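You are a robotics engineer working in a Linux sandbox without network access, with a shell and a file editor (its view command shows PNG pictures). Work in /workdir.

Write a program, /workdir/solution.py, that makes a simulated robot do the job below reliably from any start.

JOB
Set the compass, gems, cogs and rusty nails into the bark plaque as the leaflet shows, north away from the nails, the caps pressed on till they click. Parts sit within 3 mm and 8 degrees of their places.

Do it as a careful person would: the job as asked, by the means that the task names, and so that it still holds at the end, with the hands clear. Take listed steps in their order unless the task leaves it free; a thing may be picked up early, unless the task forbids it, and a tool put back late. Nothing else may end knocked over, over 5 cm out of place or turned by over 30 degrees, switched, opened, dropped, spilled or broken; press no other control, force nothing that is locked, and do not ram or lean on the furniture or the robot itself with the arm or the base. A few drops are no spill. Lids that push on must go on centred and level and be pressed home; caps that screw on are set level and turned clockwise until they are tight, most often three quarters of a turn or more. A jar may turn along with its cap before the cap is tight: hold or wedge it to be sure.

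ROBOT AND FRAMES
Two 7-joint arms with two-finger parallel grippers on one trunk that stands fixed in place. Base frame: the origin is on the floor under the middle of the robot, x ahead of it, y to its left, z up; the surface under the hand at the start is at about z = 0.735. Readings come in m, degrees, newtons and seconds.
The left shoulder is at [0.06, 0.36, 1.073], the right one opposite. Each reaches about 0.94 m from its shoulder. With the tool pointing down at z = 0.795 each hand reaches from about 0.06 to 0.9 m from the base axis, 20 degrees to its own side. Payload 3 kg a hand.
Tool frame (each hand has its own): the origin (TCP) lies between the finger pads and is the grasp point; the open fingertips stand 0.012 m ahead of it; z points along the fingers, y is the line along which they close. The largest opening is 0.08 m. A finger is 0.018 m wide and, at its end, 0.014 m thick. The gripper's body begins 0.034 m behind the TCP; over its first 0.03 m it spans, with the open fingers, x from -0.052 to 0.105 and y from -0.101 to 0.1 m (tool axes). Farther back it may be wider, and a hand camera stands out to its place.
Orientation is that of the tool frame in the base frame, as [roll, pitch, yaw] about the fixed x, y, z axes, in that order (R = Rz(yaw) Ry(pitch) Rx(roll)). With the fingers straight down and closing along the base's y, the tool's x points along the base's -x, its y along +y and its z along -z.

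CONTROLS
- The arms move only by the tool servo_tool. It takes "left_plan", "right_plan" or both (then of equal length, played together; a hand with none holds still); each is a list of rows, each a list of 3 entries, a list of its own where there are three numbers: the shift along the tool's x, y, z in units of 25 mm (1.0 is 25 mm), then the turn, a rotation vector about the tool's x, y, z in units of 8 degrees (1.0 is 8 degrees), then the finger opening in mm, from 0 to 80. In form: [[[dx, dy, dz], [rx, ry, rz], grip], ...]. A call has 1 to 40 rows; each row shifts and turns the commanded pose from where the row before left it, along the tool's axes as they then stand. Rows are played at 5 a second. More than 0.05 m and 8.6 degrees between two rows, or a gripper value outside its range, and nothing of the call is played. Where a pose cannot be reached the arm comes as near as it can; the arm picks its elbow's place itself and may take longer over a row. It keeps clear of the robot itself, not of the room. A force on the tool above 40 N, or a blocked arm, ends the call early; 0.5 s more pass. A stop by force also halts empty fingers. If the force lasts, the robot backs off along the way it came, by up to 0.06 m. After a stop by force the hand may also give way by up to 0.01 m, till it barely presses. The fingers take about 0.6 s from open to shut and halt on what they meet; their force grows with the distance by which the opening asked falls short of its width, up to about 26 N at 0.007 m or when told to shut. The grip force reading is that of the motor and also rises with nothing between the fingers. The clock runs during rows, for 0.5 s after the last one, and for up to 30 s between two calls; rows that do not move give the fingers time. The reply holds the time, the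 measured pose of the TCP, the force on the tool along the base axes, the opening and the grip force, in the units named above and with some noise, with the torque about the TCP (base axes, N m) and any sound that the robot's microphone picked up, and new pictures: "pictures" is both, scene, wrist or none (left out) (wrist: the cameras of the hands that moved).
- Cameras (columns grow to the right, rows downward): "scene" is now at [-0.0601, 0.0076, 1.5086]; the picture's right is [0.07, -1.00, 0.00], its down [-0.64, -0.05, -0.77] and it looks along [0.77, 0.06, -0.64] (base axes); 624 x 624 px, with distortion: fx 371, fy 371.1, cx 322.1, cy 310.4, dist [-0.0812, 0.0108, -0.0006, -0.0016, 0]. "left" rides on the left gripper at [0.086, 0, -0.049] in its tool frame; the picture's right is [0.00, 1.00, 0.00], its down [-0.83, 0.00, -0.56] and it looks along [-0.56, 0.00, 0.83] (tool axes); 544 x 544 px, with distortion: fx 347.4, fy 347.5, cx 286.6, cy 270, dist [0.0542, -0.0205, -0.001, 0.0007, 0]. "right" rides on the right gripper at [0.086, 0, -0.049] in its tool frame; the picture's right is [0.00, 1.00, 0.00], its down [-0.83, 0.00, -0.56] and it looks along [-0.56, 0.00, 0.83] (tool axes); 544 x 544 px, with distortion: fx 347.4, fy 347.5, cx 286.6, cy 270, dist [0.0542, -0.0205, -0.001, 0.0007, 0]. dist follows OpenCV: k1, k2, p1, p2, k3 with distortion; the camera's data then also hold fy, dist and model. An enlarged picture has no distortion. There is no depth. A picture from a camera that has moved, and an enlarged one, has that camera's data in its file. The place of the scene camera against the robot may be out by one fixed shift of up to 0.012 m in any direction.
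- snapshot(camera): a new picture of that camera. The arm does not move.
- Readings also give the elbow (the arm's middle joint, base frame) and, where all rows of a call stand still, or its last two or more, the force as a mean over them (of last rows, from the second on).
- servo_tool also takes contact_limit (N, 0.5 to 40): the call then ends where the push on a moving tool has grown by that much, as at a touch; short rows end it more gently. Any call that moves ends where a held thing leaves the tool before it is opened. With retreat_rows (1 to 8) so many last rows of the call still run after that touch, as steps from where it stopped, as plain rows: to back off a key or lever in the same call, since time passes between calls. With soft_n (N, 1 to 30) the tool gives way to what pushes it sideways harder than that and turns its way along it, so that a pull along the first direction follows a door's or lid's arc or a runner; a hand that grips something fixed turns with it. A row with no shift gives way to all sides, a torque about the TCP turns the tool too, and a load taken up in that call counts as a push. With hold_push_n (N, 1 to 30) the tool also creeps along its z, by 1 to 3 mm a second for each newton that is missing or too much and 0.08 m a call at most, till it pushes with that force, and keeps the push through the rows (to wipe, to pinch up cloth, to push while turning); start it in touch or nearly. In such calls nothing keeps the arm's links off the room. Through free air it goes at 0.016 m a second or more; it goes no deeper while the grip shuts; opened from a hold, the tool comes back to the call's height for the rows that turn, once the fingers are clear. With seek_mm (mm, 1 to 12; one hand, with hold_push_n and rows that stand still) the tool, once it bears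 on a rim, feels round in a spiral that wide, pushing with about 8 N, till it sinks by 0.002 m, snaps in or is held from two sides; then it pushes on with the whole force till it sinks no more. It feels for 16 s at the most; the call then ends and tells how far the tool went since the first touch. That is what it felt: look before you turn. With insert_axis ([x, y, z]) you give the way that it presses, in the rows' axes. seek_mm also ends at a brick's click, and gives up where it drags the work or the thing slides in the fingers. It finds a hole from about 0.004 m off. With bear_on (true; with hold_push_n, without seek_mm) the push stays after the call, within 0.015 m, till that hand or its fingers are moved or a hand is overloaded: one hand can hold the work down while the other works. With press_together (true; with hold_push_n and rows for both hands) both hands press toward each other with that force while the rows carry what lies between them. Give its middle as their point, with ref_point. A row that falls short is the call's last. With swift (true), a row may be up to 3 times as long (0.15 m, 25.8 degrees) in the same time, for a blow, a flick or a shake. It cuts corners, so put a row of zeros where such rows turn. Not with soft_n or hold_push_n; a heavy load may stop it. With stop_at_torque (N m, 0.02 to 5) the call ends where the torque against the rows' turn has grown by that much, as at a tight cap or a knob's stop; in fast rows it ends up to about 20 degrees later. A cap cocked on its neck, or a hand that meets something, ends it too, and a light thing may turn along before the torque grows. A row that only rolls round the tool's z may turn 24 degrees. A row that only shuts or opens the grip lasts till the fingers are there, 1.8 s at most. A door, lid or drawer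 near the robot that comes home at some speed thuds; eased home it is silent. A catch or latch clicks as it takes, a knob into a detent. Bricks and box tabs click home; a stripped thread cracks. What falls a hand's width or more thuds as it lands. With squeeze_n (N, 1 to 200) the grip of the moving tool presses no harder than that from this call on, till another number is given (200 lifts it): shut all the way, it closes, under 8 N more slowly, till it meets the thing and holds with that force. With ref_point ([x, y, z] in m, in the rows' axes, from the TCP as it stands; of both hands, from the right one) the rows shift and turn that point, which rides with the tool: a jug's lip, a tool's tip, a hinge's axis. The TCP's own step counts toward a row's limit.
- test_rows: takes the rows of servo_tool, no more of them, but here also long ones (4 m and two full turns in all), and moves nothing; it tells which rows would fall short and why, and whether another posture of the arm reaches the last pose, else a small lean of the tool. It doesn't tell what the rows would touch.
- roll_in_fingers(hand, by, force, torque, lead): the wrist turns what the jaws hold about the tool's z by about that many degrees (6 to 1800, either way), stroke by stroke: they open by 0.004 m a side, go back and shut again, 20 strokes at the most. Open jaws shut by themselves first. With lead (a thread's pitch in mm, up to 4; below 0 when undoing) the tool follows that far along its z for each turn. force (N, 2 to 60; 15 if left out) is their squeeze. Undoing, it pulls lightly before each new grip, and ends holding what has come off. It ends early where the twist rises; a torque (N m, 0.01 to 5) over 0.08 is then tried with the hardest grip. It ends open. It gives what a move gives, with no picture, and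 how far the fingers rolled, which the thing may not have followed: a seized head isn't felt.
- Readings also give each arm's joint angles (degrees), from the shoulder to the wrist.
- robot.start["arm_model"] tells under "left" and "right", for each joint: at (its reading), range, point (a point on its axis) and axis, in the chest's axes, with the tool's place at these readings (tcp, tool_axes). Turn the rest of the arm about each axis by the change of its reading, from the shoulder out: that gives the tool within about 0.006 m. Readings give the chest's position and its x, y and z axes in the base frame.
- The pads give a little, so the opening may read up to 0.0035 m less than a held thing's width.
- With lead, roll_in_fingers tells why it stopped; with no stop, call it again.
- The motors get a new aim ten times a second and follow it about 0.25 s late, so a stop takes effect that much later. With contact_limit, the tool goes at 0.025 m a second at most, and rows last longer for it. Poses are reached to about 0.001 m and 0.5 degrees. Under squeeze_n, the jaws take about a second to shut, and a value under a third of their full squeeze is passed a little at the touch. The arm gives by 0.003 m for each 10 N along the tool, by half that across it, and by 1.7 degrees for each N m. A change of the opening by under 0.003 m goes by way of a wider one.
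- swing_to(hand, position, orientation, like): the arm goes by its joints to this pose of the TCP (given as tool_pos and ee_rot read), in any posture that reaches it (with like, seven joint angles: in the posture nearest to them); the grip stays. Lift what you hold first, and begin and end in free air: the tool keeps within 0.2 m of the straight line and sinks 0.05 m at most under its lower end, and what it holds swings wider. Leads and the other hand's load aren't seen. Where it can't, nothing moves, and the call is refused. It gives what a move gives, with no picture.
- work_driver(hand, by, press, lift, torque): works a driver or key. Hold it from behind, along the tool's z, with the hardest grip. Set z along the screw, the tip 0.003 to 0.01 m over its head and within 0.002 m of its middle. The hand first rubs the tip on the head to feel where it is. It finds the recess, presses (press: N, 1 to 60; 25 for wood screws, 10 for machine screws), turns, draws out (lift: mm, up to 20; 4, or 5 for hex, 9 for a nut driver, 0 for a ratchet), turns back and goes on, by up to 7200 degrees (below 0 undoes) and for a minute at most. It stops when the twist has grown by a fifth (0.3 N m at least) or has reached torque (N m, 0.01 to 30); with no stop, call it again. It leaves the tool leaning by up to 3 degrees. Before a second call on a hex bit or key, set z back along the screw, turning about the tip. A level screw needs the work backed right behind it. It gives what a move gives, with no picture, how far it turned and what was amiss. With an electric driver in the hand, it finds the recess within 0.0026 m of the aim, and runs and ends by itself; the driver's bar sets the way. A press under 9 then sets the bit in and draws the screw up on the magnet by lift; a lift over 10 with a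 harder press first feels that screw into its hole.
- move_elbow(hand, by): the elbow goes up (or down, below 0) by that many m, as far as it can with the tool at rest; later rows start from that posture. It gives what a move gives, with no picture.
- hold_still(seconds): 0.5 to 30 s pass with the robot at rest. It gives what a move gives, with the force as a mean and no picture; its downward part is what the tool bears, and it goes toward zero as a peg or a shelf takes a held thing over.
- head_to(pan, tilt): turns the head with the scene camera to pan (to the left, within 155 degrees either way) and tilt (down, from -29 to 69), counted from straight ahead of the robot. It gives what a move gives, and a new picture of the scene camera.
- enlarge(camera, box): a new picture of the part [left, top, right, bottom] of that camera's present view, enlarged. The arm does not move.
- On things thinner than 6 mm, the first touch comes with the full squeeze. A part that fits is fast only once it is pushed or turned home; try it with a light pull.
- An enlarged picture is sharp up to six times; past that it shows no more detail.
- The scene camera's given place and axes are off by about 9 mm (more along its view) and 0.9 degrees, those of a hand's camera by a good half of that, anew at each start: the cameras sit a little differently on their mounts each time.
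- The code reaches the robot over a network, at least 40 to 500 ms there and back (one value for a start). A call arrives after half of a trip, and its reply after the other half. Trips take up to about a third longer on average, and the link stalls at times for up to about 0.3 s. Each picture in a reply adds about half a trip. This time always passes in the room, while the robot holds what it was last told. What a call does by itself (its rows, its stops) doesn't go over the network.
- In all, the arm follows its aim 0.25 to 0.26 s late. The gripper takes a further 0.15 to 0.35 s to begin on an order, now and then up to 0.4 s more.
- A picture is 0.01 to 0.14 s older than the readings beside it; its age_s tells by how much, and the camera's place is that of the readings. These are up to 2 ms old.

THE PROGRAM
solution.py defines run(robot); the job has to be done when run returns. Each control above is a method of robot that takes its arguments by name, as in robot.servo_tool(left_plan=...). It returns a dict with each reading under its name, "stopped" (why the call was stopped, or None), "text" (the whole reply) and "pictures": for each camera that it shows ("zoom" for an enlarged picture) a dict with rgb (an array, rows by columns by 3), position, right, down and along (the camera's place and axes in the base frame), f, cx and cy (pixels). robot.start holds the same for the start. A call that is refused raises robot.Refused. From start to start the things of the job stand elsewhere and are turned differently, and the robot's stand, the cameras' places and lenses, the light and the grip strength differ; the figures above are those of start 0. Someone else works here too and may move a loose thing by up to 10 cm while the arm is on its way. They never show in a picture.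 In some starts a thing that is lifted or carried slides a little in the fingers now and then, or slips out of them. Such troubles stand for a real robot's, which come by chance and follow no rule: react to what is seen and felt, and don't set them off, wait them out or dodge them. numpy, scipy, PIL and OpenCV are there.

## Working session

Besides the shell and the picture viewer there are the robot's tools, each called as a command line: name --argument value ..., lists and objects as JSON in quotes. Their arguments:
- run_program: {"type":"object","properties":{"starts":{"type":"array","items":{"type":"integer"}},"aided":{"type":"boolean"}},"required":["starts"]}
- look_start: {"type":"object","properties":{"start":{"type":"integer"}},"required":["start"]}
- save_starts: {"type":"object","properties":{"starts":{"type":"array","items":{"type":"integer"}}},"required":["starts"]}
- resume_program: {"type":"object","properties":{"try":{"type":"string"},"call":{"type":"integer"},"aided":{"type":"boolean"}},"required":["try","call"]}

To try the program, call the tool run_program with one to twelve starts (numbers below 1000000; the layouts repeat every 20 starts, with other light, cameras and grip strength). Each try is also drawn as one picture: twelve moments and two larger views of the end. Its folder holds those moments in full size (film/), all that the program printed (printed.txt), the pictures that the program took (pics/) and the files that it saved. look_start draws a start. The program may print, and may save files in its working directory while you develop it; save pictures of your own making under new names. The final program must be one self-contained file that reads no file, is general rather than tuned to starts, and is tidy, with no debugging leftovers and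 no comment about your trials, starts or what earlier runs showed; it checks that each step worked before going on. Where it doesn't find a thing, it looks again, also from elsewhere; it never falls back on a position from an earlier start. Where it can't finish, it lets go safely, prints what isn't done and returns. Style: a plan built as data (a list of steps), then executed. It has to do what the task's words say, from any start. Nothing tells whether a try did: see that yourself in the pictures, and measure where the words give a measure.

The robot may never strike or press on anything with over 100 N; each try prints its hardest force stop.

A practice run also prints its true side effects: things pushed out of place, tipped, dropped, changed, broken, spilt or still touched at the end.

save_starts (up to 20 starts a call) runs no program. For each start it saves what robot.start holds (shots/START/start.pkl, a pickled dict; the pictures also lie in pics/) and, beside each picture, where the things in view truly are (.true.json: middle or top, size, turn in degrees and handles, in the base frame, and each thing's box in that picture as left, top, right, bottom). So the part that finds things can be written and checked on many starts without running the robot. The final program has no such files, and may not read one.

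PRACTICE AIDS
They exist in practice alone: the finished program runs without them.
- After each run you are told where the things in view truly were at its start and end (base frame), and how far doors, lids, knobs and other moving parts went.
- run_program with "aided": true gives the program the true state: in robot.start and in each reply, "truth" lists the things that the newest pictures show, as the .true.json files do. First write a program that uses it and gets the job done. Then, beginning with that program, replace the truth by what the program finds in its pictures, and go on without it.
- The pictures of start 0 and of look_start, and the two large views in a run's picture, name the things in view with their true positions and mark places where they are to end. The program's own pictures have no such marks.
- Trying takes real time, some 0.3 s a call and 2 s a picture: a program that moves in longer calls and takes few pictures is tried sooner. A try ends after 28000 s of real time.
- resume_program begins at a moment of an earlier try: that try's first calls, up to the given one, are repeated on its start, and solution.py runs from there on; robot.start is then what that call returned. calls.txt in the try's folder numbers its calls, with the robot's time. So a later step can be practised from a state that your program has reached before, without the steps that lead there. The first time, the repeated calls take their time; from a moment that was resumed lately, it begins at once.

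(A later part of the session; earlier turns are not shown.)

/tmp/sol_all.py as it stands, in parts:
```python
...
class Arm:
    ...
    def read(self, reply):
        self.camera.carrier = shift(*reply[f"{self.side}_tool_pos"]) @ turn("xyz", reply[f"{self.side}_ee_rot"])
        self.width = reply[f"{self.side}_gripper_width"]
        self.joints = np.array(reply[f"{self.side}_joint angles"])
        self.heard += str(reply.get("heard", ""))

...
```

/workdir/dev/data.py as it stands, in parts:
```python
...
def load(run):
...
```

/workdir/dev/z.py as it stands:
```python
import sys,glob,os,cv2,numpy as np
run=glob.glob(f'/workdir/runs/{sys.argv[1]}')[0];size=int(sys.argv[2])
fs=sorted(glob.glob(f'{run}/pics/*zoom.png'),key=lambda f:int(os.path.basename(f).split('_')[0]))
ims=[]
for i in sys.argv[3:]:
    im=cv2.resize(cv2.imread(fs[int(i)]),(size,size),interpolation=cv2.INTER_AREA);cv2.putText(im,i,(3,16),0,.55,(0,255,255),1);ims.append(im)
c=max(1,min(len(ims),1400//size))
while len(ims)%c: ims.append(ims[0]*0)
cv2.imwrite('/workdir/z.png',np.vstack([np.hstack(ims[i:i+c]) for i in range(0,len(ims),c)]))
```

```bash
cd /workdir && cat > dev/anom.py <<'E'
import sys,glob,re
import numpy as np
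def vec(s): return np.array(s.split(),float)
for r in sorted(glob.glob(f'/workdir/runs/{sys.argv[1]}')):
    L=open(r+'/trace.txt').read().split('\n');print('==',r.split('/')[-1],L[-2]);head=None
    for l in L:
        show=False
        if l.startswith('> attempt'):
            head=l[19:]; show='#0' not in l
            if show: print(' ',head);head=None
            continue
        if l.startswith('! attempt') or 'passed its limit' in l or 'Traceback' in l or 'fall short' in l or 'blocked' in l: show=True
        if l.startswith('< choose') and ('False' in l or 'NONE' in l or float(re.search(r'\[([\d.]+)s',l)[1])>8): show=True
        if l.startswith(('  id','< held_fit')):
            s=float(re.search(r' s(-?\d\.\d\d)',l)[1]);e=re.search(r'err \[([^]]*)\]',l)
            show=s<.5 or e is None or np.linalg.norm(vec(e[1]))>2.3
            if m:=re.search(r'moved \[([^]]*)\] ([\d.]+)',l): show|=np.linalg.norm(vec(m[1]))>1.3 or float(m[2])>4
        if l.startswith('< seated_fit') and 'nail' not in l: show=float(re.search(r' s(-?\d\.\d\d)',l)[1])<.3 or 'False' in l
        if 'seek_mm' in l: l='   SEEK '+l[l.index(']',l.index(' q ['))+1:];show=True
        if show:
            if head: print(' ',head);head=None
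            print('    ',re.sub(r' +',' ',re.sub(r' q \[[^]]*\]','',l))[:190])
E
python3 dev/anom.py '012_start[01679]'
```

```text
== 012_start0 END t 629.2 cpu 68.071517396 zooms 115
  compass into the bezel #0 t=164.2 call=105
      id compass [ 162. -162.8 0.4] T60 yaw179 s0.64 | err [ 30. 125.2 14.4] T0 yaw-65.0 [0.8s z35]
      id compass [ 170.7 -152.4 -17.1] T76 yaw4 s0.41 | err [ 38.7 135.6 -3.1] T0 yaw-65.0 [1.3s z36]
      id compass [ 175.6 -152.9 -17.2] T69 yaw178 s0.28 | err [ 43.6 135.1 -3.2] T0 yaw-65.0 [2.2s z37]
      id compass [ 160.6 -165.6 0.9] T59 yaw180 s0.66 | err [ 28.6 122.4 14.9] T0 yaw-65.0 [0.8s z41]
      id compass [ 171.7 -153.5 -16.7] T59 yaw179 s0.46 | err [ 39.7 134.5 -2.7] T0 yaw-65.0 [2.0s z42]
      id compass [ 171.7 -153.9 -16.8] T59 yaw-179 s0.33 | err [ 39.7 134.1 -2.8] T0 yaw-65.0 [1.8s z43]
  nail into the north groove #0 t=538.9 call=334
     < held_fit nail [-48.9 3.2 26.7] T1 yaw90 s0.69 | err [ 0.1 0.2 -3.3] T2 yaw90.0 moved [-0.1 -0. 5.9] 1.4deg [0.2s z104]
  nail into the south groove #0 t=577.0 call=357
     < held_fit nail [-91.1 3.4 30.2] T3 yaw90 s0.68 | err [-0.1 0.4 -3.8] T0 yaw90.0 moved [ 0.3 -0. 3.7] 2.9deg [0.1s z110]
== 012_start1 END t 617.1 cpu 41.907540814 zooms 106
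  teal gem into its pocket #1 t=89.9 call=50
      SEEK the left tool went since the first touch: [-0.0018, 0.0, 0.0001] stopped in row 6 (left hand): it sank and bears again, or is held from two sides; the commanded pose is now the measure
  bezel into its pocket #0 t=177.8 call=106
     ! attempt the brass bezel is no longer where it was
  bezel into its pocket #1 t=193.1 call=120
  compass into the bezel #0 t=237.1 call=143
     < held_fit compass [ 70.6 -329.6 31.5] T0 yaw175 s0.73 | err [ 0.6 0.4 -0.5] T0 yaw175.0 moved [-0.1 -0.1 -0.2] 7.3deg [0.1s z46]
  large cog onto its pin #0 t=269.8 call=166
      . 307.8 l se 2 {} [0.6286, 0.104, 0.7874] [-180.0, 0.4, 72.0] w 0.0533 F [1.0, 0.8, -0.8] stopped in row 1 (left hand): the force on the tool passed its limit at 40 N (the readings are from
  small cog onto its pin #0 t=352.0 call=216
     < seated_fit small cog [-15.6 -39.6 4.4] T1 yaw-90 s0.84 | err [ 0.4 -0.6 0.4] T0 yaw30.0 off [ 2.2 -0.5 0.4] ok=False [0.1s z67]
  nail into the north groove #0 t=534.9 call=342
     < held_fit nail [-49.9 1.5 29.9] T4 yaw91 s0.65 | err [ 0.1 0.5 -4.1] T1 yaw91.0 moved [0.2 0.1 4.2] 3.4deg [0.1s z97]
  nail into the south groove #0 t=573.6 call=365
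      id nail [ 63.5 232.7 -7. ] T0 yaw-101 s0.69 | err [ 4.5 18.7 -3. ] T0 yaw-102.0 [1.9s z99]
     < held_fit nail [ 62.4 227.7 38.7] T1 yaw-102 s0.55 | err [ 2.4 13.7 -2.3] T1 yaw-102.0 moved [ 0. 0.3 -0.1] 0.3deg [0.0s z101]
     < held_fit nail [-93.2 18.1 32.5] T3 yaw90 s0.63 | err [ 0.8 1.1 -2.5] T1 yaw91.0 moved [15.3 0. -1.8] 3.1deg [0.1s z103]
== 012_start6 END t 805.6 cpu 69.584460377 zooms 123
  bezel into its pocket #0 t=139.7 call=79
     ! attempt the right arm stopped in row 8 (right hand): the held thing left the tool; the commanded pose is now the measured one
  bezel into its pocket #1 t=170.2 call=102
      SEEK the right tool went since the first touch: [0.0014, 0.0022, 0.0] stopped in row 6 (right hand): it sank and bears again, or is held from two sides; the commanded pose is now the measur
  compass into the bezel #0 t=218.6 call=127
     < choose right [ 165.4 -260.4 -8. 1.1 -2.8 0. ] style (-45.0, 0.0, 0.0) open 52 direct=False [1.3s z42]
  compass into the bezel #1 t=262.8 call=149
  medium cog onto its pin #0 t=335.8 call=195
     < seated_fit medium cog [ -0.9 -10.9 4.1] T0 yaw-90 s0.17 | err [0.1 0.1 0.1] T0 yaw-90.0 off [-0.5 -0. 0.1] ok=True [0.1s z63]
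  cap onto the pin of the small cog #0 t=509.7 call=301
     < choose left [167.1 95.4 -23.2 0. -7.5 0. ] style (-7.5, 1.2, -6.0) open 25 direct=False [6.1s z84]
     < held_fit cap [157. 95.7 13. ] T143 yaw-4 s0.61 | err [-4. 0.7 0. ] T90 yaw90.0 moved [ 3.3 0. -0.1] 17.6deg [0.1s z86]
  cap onto the pin of the small cog #1 t=548.3 call=321
      id cap [156.8 80. -12.2] T66 yaw-175 s0.53 | err [-8.2 1. 20.8] T90 yaw8.0 [0.3s z87]
     < choose left [169.4 78.8 -23.9 0. -15. 0. ] style (-15.0, 0.0, -6.0) open 23 direct=False [5.8s z88]
     < held_fit cap [163.9 80. 13.8] T86 yaw-2 s0.54 | err [-0.1 -0. -0.2] T92 yaw7.0 moved [ 1.3 0.3 -0.7] 18.9deg [0.1s z90]
  cap onto the pin of the small cog #2 t=594.7 call=343
     < choose left [ -67.4 1.6 14.6 -147.6 -27. 0. ] style (60.0, 1.2, 0.0) open 23 direct=False [5.0s z92]
  cap onto the pin of the small cog #3 t=634.9 call=367
== 012_start7 END t 704.5 cpu 82.171904409 zooms 125
  teal gem into its pocket #0 t=48.4 call=27
     < choose right [-205.3 184.5 -21.5 -0.1 35.1 0. ] style (-52.5, 0.0, 0.0) open 30 direct=False [3.3s z15]
  teal gem into its pocket #1 t=106.7 call=50
  orange gem into its pocket #0 t=142.1 call=76
     < seated_fit orange gem [ 30. -41.9 4. ] T0 yaw-90 s0.60 | err [ 1. 0.1 -0. ] T0 yaw-120.0 off [ 2. -0.9 0. ] ok=False [0.0s z31]
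  bezel into its pocket #0 t=181.3 call=103
      . 209.7 r se 2 {} [0.7448, -0.087, 0.7876] [179.9, 0.6, -126.4] w 0.0655 F [0.4, 0.3, 0.0] stopped in row 2 (right hand): the force on the tool passed its limit at 40 N (the readings are fr
  compass into the bezel #0 t=213.2 call=126
      id compass [206.3 95.1 -16.2] T82 yaw-74 s0.55 | err [227.3 445.1 -2.2] T0 yaw175.0 [1.0s z39]
      id compass [206.6 116.3 -16.9] T72 yaw-77 s0.39 | err [227.6 466.3 -2.9] T0 yaw175.0 [2.2s z40]
      id compass [206.5 116.5 -16.8] T71 yaw-68 s0.37 | err [227.5 466.5 -2.8] T0 yaw175.0 [2.2s z41]
      id compass [206.7 116.5 -17.1] T73 yaw-81 s0.39 | err [227.7 466.5 -3.1] T0 yaw175.0 [2.8s z42]
      id compass [206. 95. -16.5] T81 yaw-83 s0.54 | err [227. 445. -2.5] T0 yaw175.0 [0.8s z46]
      id compass [181.3 120.2 -16.9] T55 yaw-180 s0.40 | err [202.3 470.2 -2.9] T0 yaw175.0 [1.4s z47]
      id compass [181.2 120.2 -16.8] T55 yaw-179 s0.34 | err [202.2 470.2 -2.8] T0 yaw175.0 [2.1s z48]
  small cog onto its pin #0 t=390.5 call=231
     < held_fit small cog [-16.7 -39.1 37.6] T0 yaw-10 s0.89 | err [-0.7 -1.1 0.6] T0 yaw150.0 moved [ 0.9 -0. 2. ] 0.5deg [0.2s z78]
  cap onto the pin of the small cog #0 t=507.5 call=307
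     ! attempt the cap is no longer where it was
  cap onto the pin of the small cog #1 t=529.2 call=324
  nail into the south groove #0 t=647.2 call=397
     < seated_fit orange gem [ 30.6 -41.9 4. ] T0 yaw-90 s0.68 | err [ 1.6 -0.9 -0. ] T0 yaw-120.0 off [ 1.9 -0.8 0. ] ok=False [0.0s z122]
== 012_start9 END t 739.6 cpu 66.169453122 zooms 133
  teal gem into its pocket #1 t=86.9 call=50
  orange gem into its pocket #1 t=151.4 call=99
  bezel into its pocket #0 t=182.7 call=125
     ! attempt the right arm stopped in row 7 (right hand): the held thing left the tool; the commanded pose is now the measured one
  bezel into its pocket #1 t=207.6 call=148
  medium cog onto its pin #0 t=308.6 call=217
     < seated_fit medium cog [ -0.4 -11.5 4.2] T1 yaw-90 s0.26 | err [-0.4 -0.5 0.2] T0 yaw-90.0 off [0.2 0.4 0.2] ok=True [0.1s z68]
  small cog onto its pin #0 t=349.6 call=243
     < choose right [-160.2 -61.9 -25.6 180.6 44.4 -0. ] style (-45.0, 0.0, -6.0) open 34 direct=False [1.5s z71]
  small cog onto its pin #1 t=390.6 call=265
     ! attempt the right arm stopped in row 6 (right hand): the held thing left the tool; the commanded pose is now the measured one
  small cog onto its pin #2 t=415.3 call=288
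     ! attempt the small cog slipped out of the fingers
  small cog onto its pin #3 t=437.8 call=304
      SEEK the right tool went since the first touch: [-0.0002, -0.0014, -0.0001] stopped in row 6 (right hand): it sank and bears again, or is held from two sides; the commanded pose is now the 
     < held_fit small cog [-17.4 -40.2 34.8] T0 yaw69 s0.79 | err [-0.4 -1.2 0.8] T0 yaw-91.0 moved [1.1 0.1 1.6] 1.0deg [0.2s z91]
      SEEK the right tool went since the first touch: [-0.0017, -0.0022, -0.0165] stopped in row 6 (right hand): it sank and bears again, or is held from two sides; the commanded pose is now the 
     < seated_fit small cog [-18.1 -40.2 4.1] T0 yaw-90 s0.87 | err [-1.1 -1.2 0.1] T0 yaw-90.0 off [-1.6 -1.7 0.1] ok=False [0.1s z92]
  nail into the middle groove #0 t=613.8 call=419
      id nail [ 74.7 209.8 -3.9] T9 yaw-95 s0.74 | err [-1.3 9.8 3.1] T0 yaw-90.0 [2.5s z112]
```

```bash
cd /workdir && cat > dev/seg.sh <<'E'
#!/bin/bash
# seg.sh run 'pattern' nlines [skip]
grep -A$3 -m1 -F "$2" /workdir/runs/$1/trace.txt | tail -n +${4:-1} | sed -E 's/ q \[[^]]*\]//; s/ +/ /g; s/contact_limit/cl/; s/\(right hand\)|\(left hand\)//; s/the force on the tool changed by as much as was asked.*/TOUCH/; s/.insert_axis.: \[[^]]*\]//' | cut -c1-190
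E
chmod +x dev/seg.sh; dev/seg.sh 012_start9 'teal gem into its pocket #0' 27 12; echo; dev/seg.sh 012_start1 'teal gem into its pocket #0' 24 12; python3 dev/z.py 012_start1 340 49 50 52 53 97 99 101 103
```

```text
 . 74.5 r se 4 {} [0.628, -0.3797, 0.8141] [-179.9, -0.1, -125.1] w 0.0206 F [0.6, 0.0, 0.1]
< held_fit teal gem [ -43.4 -303.9 32.3] T0 yaw1 s0.77 | err [-0.4 0.1 0.3] T0 yaw72.0 moved [-0.1 0. -0.2] 0.0deg [0.0s z17]
< plaque_drift [0. 0.] -0.00 [0.0s z18]
> put_down 
 . 78.4 r se 13 {} [0.601, -0.1164, 0.8205] [179.9, 0.1, -119.9] w 0.0206 F [-1.1, 0.4, -0.8]
 . 80.2 r se 6 {'cl': 4} [0.6012, -0.1164, 0.7972] [179.9, 0.1, -119.9] w 0.0206 F [0.3, -0.4, 0.3]
 . 82.2 r se 7 {'cl': 3} [0.6014, -0.1151, 0.791] [179.9, 0.1, -119.9] w 0.0206 F [0.5, 0.3, 0.2]
 . 83.6 r se 2 {} [0.6014, -0.1151, 0.7909] [179.9, 0.1, -119.9] w 0.0273 F [0.3, 0.2, 0.5]
 . 85.5 r se 6 {'cl': 8} [0.601, -0.1155, 0.8062] [179.9, 0.1, -119.9] w 0.0273 F [0.0, 0.7, -0.4]
 . 86.9 r se 4 {} [0.6017, -0.1155, 0.8408] [179.9, 0.1, -119.9] w 0.0273 F [0.3, -1.3, -0.8]
> attempt ======== teal gem into its pocket #1 t=86.9 call=50
 . 88.8 r se 3 {} [0.6005, -0.1207, 0.8602] [-179.7, -0.2, -119.9] w 0.0801 F [0.3, -0.5, 0.1]
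 id teal gem [-70.1 -39.8 9.3] T0 yaw1 s0.77 | err [-0.1 -0.8 0.3] T0 yaw77.0 [0.1s z19]
 . 92.5 r se 13 {} [0.5964, -0.1121, 0.8612] [179.9, -0.1, 160.1] w 0.0801 F [-0.1, 0.1, -0.6]
 id teal gem [-70.1 -39.6 9.2] T0 yaw0 s0.69 | err [-0.1 -0.6 0.2] T0 yaw77.0 [0.8s z20]
< choose right [-70.1 -39.6 18. 54.2 0. 0. ] style (0.0, 0.0, 0.0) open 30 direct=True [0.4s z20]
 . 97.2 r se 13 {} [0.6026, -0.1136, 0.8375] [-179.9, 0.0, -125.9] w 0.0296 F [0.4, -0.8, 0.1]

 . 77.2 r se 4 {} [0.6567, -0.0128, 0.8149] [-180.0, -0.1, -93.1] w 0.0206 F [0.5, 0.8, -0.2]
< held_fit teal gem [ 34.9 -87.9 33.1] T0 yaw-3 s0.80 | err [-0.1 -0.9 1.1] T0 yaw-99.0 moved [ 0.2 -0. 0.1] 0.1deg [0.1s z17]
< plaque_drift [-0. 0.] -0.01 [0.0s z18]
> put_down 
 . 80.8 r se 9 {} [0.5516, 0.0751, 0.8218] [180.0, 0.0, -90.1] w 0.0206 F [-1.2, 0.6, 0.4]
 . 82.8 r se 6 {'cl': 4} [0.5513, 0.0755, 0.7982] [180.0, 0.0, -90.1] w 0.0206 F [-0.1, 0.7, -0.1]
 . 84.9 r se 7 {'cl': 3} [0.5517, 0.0752, 0.7914] [180.0, 0.0, -90.1] w 0.0206 F [0.1, 0.5, 0.9] stopped in row 7 : TOUCH
 . 86.5 r se 2 {} [0.5518, 0.0752, 0.7914] [180.0, 0.0, -90.1] w 0.0278 F [0.6, 0.2, 0.0]
 . 88.4 r se 6 {'cl': 8} [0.5516, 0.075, 0.8074] [180.0, 0.0, -90.1] w 0.0278 F [0.0, 0.2, 0.9]
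 . 89.9 r se 4 {} [0.5513, 0.0751, 0.843] [180.0, 0.0, -90.1] w 0.0278 F [-0.5, -0.8, -0.2]
> attempt ======== teal gem into its pocket #1 t=89.9 call=50
 . 93.5 r se 14 {} [0.4212, -0.5003, 1.0303] [-179.9, 0.1, -159.9] w 0.0278 F [-0.7, -0.3, -0.3]
 . 97.1 l se 13 {} [0.5413, 0.0807, 0.8672] [179.9, -0.1, 160.0] w 0.08 F [-0.7, -0.1, 1.3]
 id teal gem [-70.1 0.7 9.3] T0 yaw4 s0.74 | err [-0.1 -0.3 0.3] T0 yaw-96.0 [0.1s z19]
```

View /workdir/z.png

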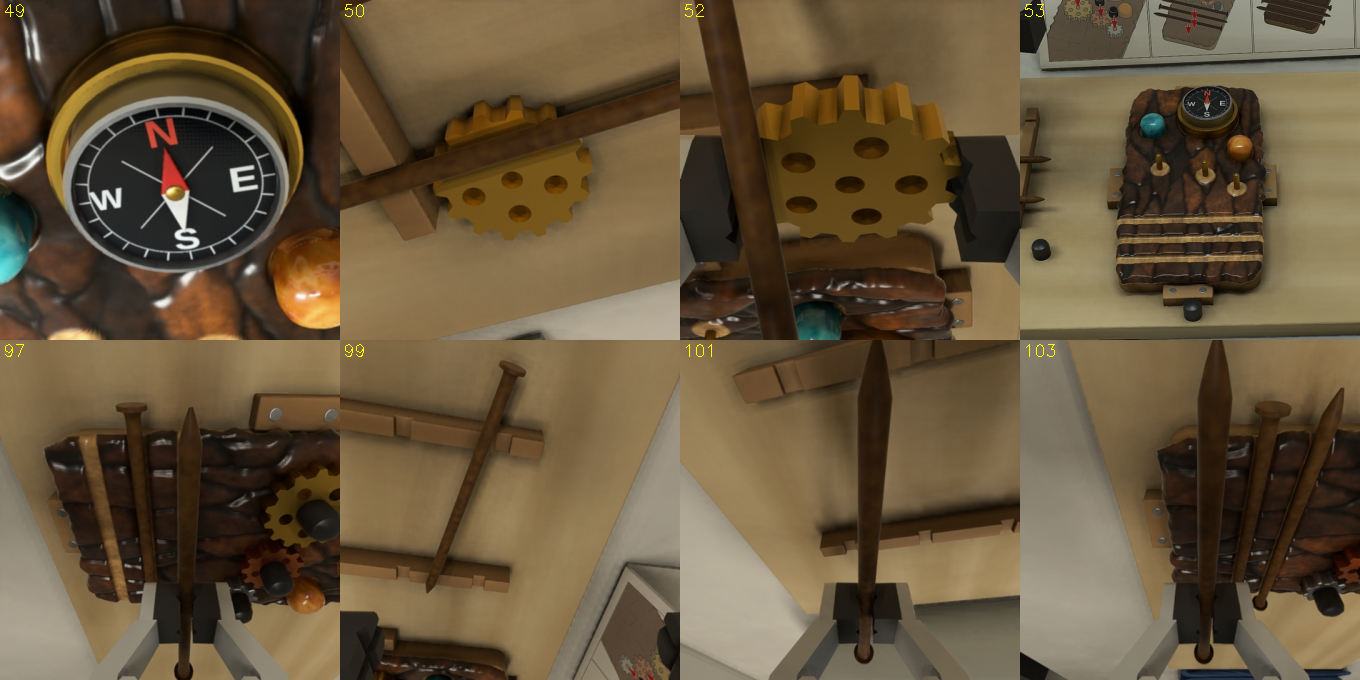

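```bash
cd /workdir && dev/seg.sh 012_start9 'small cog onto its pin #1' 75 | grep -v "^ \(nail\|cap\) " | cut -c1-150 | head -58; python3 -c "
import json;print([t for t in json.load(open('shots/5/pics/000_scene.true.json'))['things'] if 'nail' in t['name']][0])"
```

```text
> attempt ======== small cog onto its pin #1 t=390.6 call=265
 . 393.0 r se 8 {} [0.6015, -0.081, 0.8583] [-179.7, 0.1, -100.2] w 0.08 F [0.5, -0.2, 1.2]
 id small cog [-70.6 -0.6 4.1] T0 yaw15 s0.81 | err [ 0.4 -0.6 0.1] T0 yaw-144.0 [0.1s z74]
< choose right [-70.6 -0.6 13.4 69.3 0. 0. ] style (0.0, 0.0, 0.0) open 34 direct=True [0.1s z74]
 . 395.0 r se 5 {} [0.6019, -0.0753, 0.8329] [179.7, 0.1, -110.6] w 0.0336 F [0.3, -0.2, 0.0]
 . 397.3 r se 7 {'cl': 5} [0.601, -0.0758, 0.8066] [179.7, 0.1, -110.5] w 0.0336 F [-0.5, 0.1, 0.2]
 . 399.5 r se 8 {'cl': 5} [0.6016, -0.0747, 0.7877] [179.9, -0.4, -110.6] w 0.0336 F [-0.2, 0.2, 0.8]
 . 400.9 r se 2 {} [0.6016, -0.0747, 0.7875] [179.9, -0.4, -110.6] w 0.0233 F [-0.2, -0.2, -0.1]
 . 403.0 r se 7 {'cl': 10} [0.6022, -0.0756, 0.8076] [179.9, -0.4, -110.6] w 0.0233 F [-0.3, -0.6, -1.1]
 . 404.4 r se 4 {} [0.6022, -0.0752, 0.8325] [179.9, -0.4, -110.6] w 0.0233 F [-0.4, -0.6, 0.2]
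< held_fit small cog [-70. -1.2 49.4] T0 yaw15 s0.84 | err [-0. -0.2 0.4] T0 yaw-145.0 moved [-0. -0. -0.1] 0.4deg [0.1s z76]
< plaque_drift [ 0.7 -0. ] -0.21 [0.0s z77]
 . 406.9 r se 6 {} [0.6543, -0.1117, 0.8227] [179.9, 0.1, -95.8] w 0.0 F [-0.7, -0.4, 1.0] stopped in row 6 : the held thing left the tool; the comman
! attempt the right arm stopped in row 6 : the held thing left the tool; the commanded pose is now the measured one
> let_go 
 . 407.8 r se 1 {} [0.6543, -0.1117, 0.8227] [179.9, 0.1, -95.8] w 0.0 F [-0.9, 0.4, -0.3]
 . 409.2 r se 2 {} [0.6543, -0.1117, 0.8227] [179.9, 0.1, -95.8] w 0.006 F [-0.6, 0.0, -0.3]
 . 411.0 r se 6 {'cl': 8} [0.6538, -0.1114, 0.8373] [179.9, 0.1, -95.8] w 0.006 F [-0.3, 0.2, 0.1]
 . 412.5 r se 4 {} [0.6554, -0.1107, 0.8742] [179.9, 0.1, -95.8] w 0.006 F [0.8, 0.0, -0.4]
 . 415.3 r se 11 {} [0.4187, -0.5008, 1.0325] [179.9, 0.2, -159.8] w 0.006 F [0.0, -0.1, 0.0]
< survey 
 small cog [-45.4 -17.9 4. ] T1 yaw21 s0.73 | err [0.6 0.1 0. ] T0 yaw-138.0
> attempt ======== small cog onto its pin #2 t=415.3 call=288
 . 422.1 r se 13 {} [0.622, -0.0959, 0.8562] [179.9, 0.1, -160.1] w 0.0801 F [0.0, -0.4, 0.2]
 id small cog [-45.5 -18.1 4.2] T0 yaw22 s0.86 | err [ 0.5 -0.1 0.2] T0 yaw-138.0 [0.1s z81]
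< choose right [-45.5 -18.1 13.5 3.6 0. 0. ] style (0.0, 0.0, 0.0) open 34 direct=True [0.2s z81]
 . 424.5 r se 6 {} [0.6271, -0.0937, 0.8343] [179.8, 0.0, -176.1] w 0.0333 F [-0.2, 0.0, 0.2]
 . 426.8 r se 7 {'cl': 5} [0.6266, -0.0928, 0.8087] [179.8, 0.0, -176.1] w 0.0333 F [-0.7, -0.1, 0.1]
 . 429.0 r se 8 {'cl': 5} [0.6256, -0.0936, 0.7871] [179.9, 0.5, -176.6] w 0.0333 F [-0.3, -0.1, 0.2]
 . 430.5 r se 2 {} [0.6256, -0.0936, 0.7872] [-179.7, 0.4, -176.6] w 0.0231 F [-0.3, -0.7, 0.8]
 . 432.5 r se 7 {'cl': 10} [0.6253, -0.094, 0.8072] [-179.6, 0.4, -176.6] w 0.0231 F [-0.4, 0.0, -1.2]
 . 433.9 r se 4 {} [0.6256, -0.0941, 0.8326] [-179.6, 0.4, -176.6] w 0.0 F [0.2, -0.1, -0.1]
! attempt the small cog slipped out of the fingers
> let_go 
 . 434.7 r se 1 {} [0.6255, -0.094, 0.8324] [-179.6, 0.4, -176.6] w 0.0 F [0.0, -0.1, 0.0] stopped in row 1 : the held thing left the tool; the comman
 . 437.8 r se 12 {} [0.4197, -0.5026, 1.0278] [179.9, 0.0, -160.3] w 0.0 F [0.4, 0.1, -0.7]
< survey 
 small cog [-45.2 -16.8 4. ] T1 yaw21 s0.70 | err [-0.2 0.2 0. ] T0 yaw-140.0
> attempt ======== small cog onto its pin #3 t=437.8 call=304
 . 444.9 r se 13 {} [0.6209, -0.096, 0.856] [-180.0, 0.0, -160.2] w 0.0796 F [0.5, -0.2, -0.6]
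 id small cog [-45.2 -17. 4.3] T0 yaw20 s0.88 | err [-0.2 0. 0.3] T0 yaw-140.0 [0.1s z86]
< choose right [-45.2 -17. 13.6 1.9 0. 0. ] style (0.0, 0.0, 0.0) open 34 direct=True [0.1s z86]
 . 447.5 r se 6 {} [0.6278, -0.0914, 0.8338] [180.0, 0.1, -178.1] w 0.0333 F [-0.1, 0.1, -1.4]
 . 449.7 r se 7 {'cl': 5} [0.6274, -0.0919, 0.8063] [180.0, 0.1, -178.1] w 0.0333 F [0.3, 0.2, -0.1]
 . 452.0 r se 8 {'cl': 5} [0.6269, -0.0922, 0.7889] [-180.0, 0.6, -178.1] w 0.0333 F [0.6, -0.6, 0.1]
 . 453.4 r se 2 {} [0.6269, -0.0922, 0.7888] [-180.0, 0.6, -178.1] w 0.0229 F [-0.1, -0.4, 0.3]
 . 455.4 r se 7 {'cl': 10} [0.6262, -0.0916, 0.8089] [-180.0, 0.6, -178.1] w 0.0229 F [0.6, 0.3, -0.8]
 . 456.9 r se 4 {} [0.6262, -0.0928, 0.8336] [-180.0, 0.6, -178.1] w 0.0229 F [-0.6, 0.1, -0.4]
< held_fit small cog [-46. -18.1 49.1] T1 yaw19 s0.79 | err [ 0. -0.1 0.1] T0 yaw-141.0 moved [ 0.1 -0. -0. ] 0.9deg [0.1s z88]
< plaque_drift [ 0.7 -0.1] -0.19 [0.0s z89]
 . 460.1 r se 10 {} [0.6557, -0.112, 0.8224] [180.0, -0.1, -127.1] w 0.0229 F [0.1, -0.5, -0.2]
> insert [-16.3 -38.2 13.8 52.7 0.1 -0.1]
< held_fit small cog [-16.5 -37.6 37.9] T0 yaw70 s0.80 | err [-0.5 -0.6 -0.1] T1 yaw-90.0 moved [ 0.1 0. -0. ] 0.2deg [0.1s z90]
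 . 461.9 r se 5 {'cl': 4} [0.6564, -0.1133, 0.8103] [180.0, -0.1, -127.1] w 0.0229 F [-0.7, -0.4, -0.2]
 . 463.1 r se 3 {'cl': 4} [0.6557, -0.1126, 0.8067] [179.7, 0.3, -127.6] w 0.023 F [-0.3, -0.7, -0.5]
 . 465.8 r se 12 {'cl': 4} [0.6553, -0.113, 0.7914] [-179.6, 0.2, -127.6] w 0.023 F [1.3, -0.1, 1.1] stopped in row 10 : TOUCH
 . 472.2 r se 6 {'hold_push_n': 5, 'seek_mm': 3.5, } [0.6552, -0.1143, 0.791] [-179.7, 0.4, -127.4] w 0.023 F [0.7, 0.7, 1.1] the right tool went sinc
 . 473.4 r se 4 {'cl': 4.0} [0.6552, -0.1143, 0.791] [-179.7, 0.4, -127.4] w 0.023 F [-0.5, 0.5, 0.1] stopped in row 3 : TOUCH
{'name': 'long rusty nail', 'centre': [0.602, 0.225, 0.768], 'size': [0.15, 0.012, 0.012], 'yaw': -90.0, 'tilt': 0, 'foot_top_z': [0.762, 0.774], 'box': [226, 273, 272, 277]}
```

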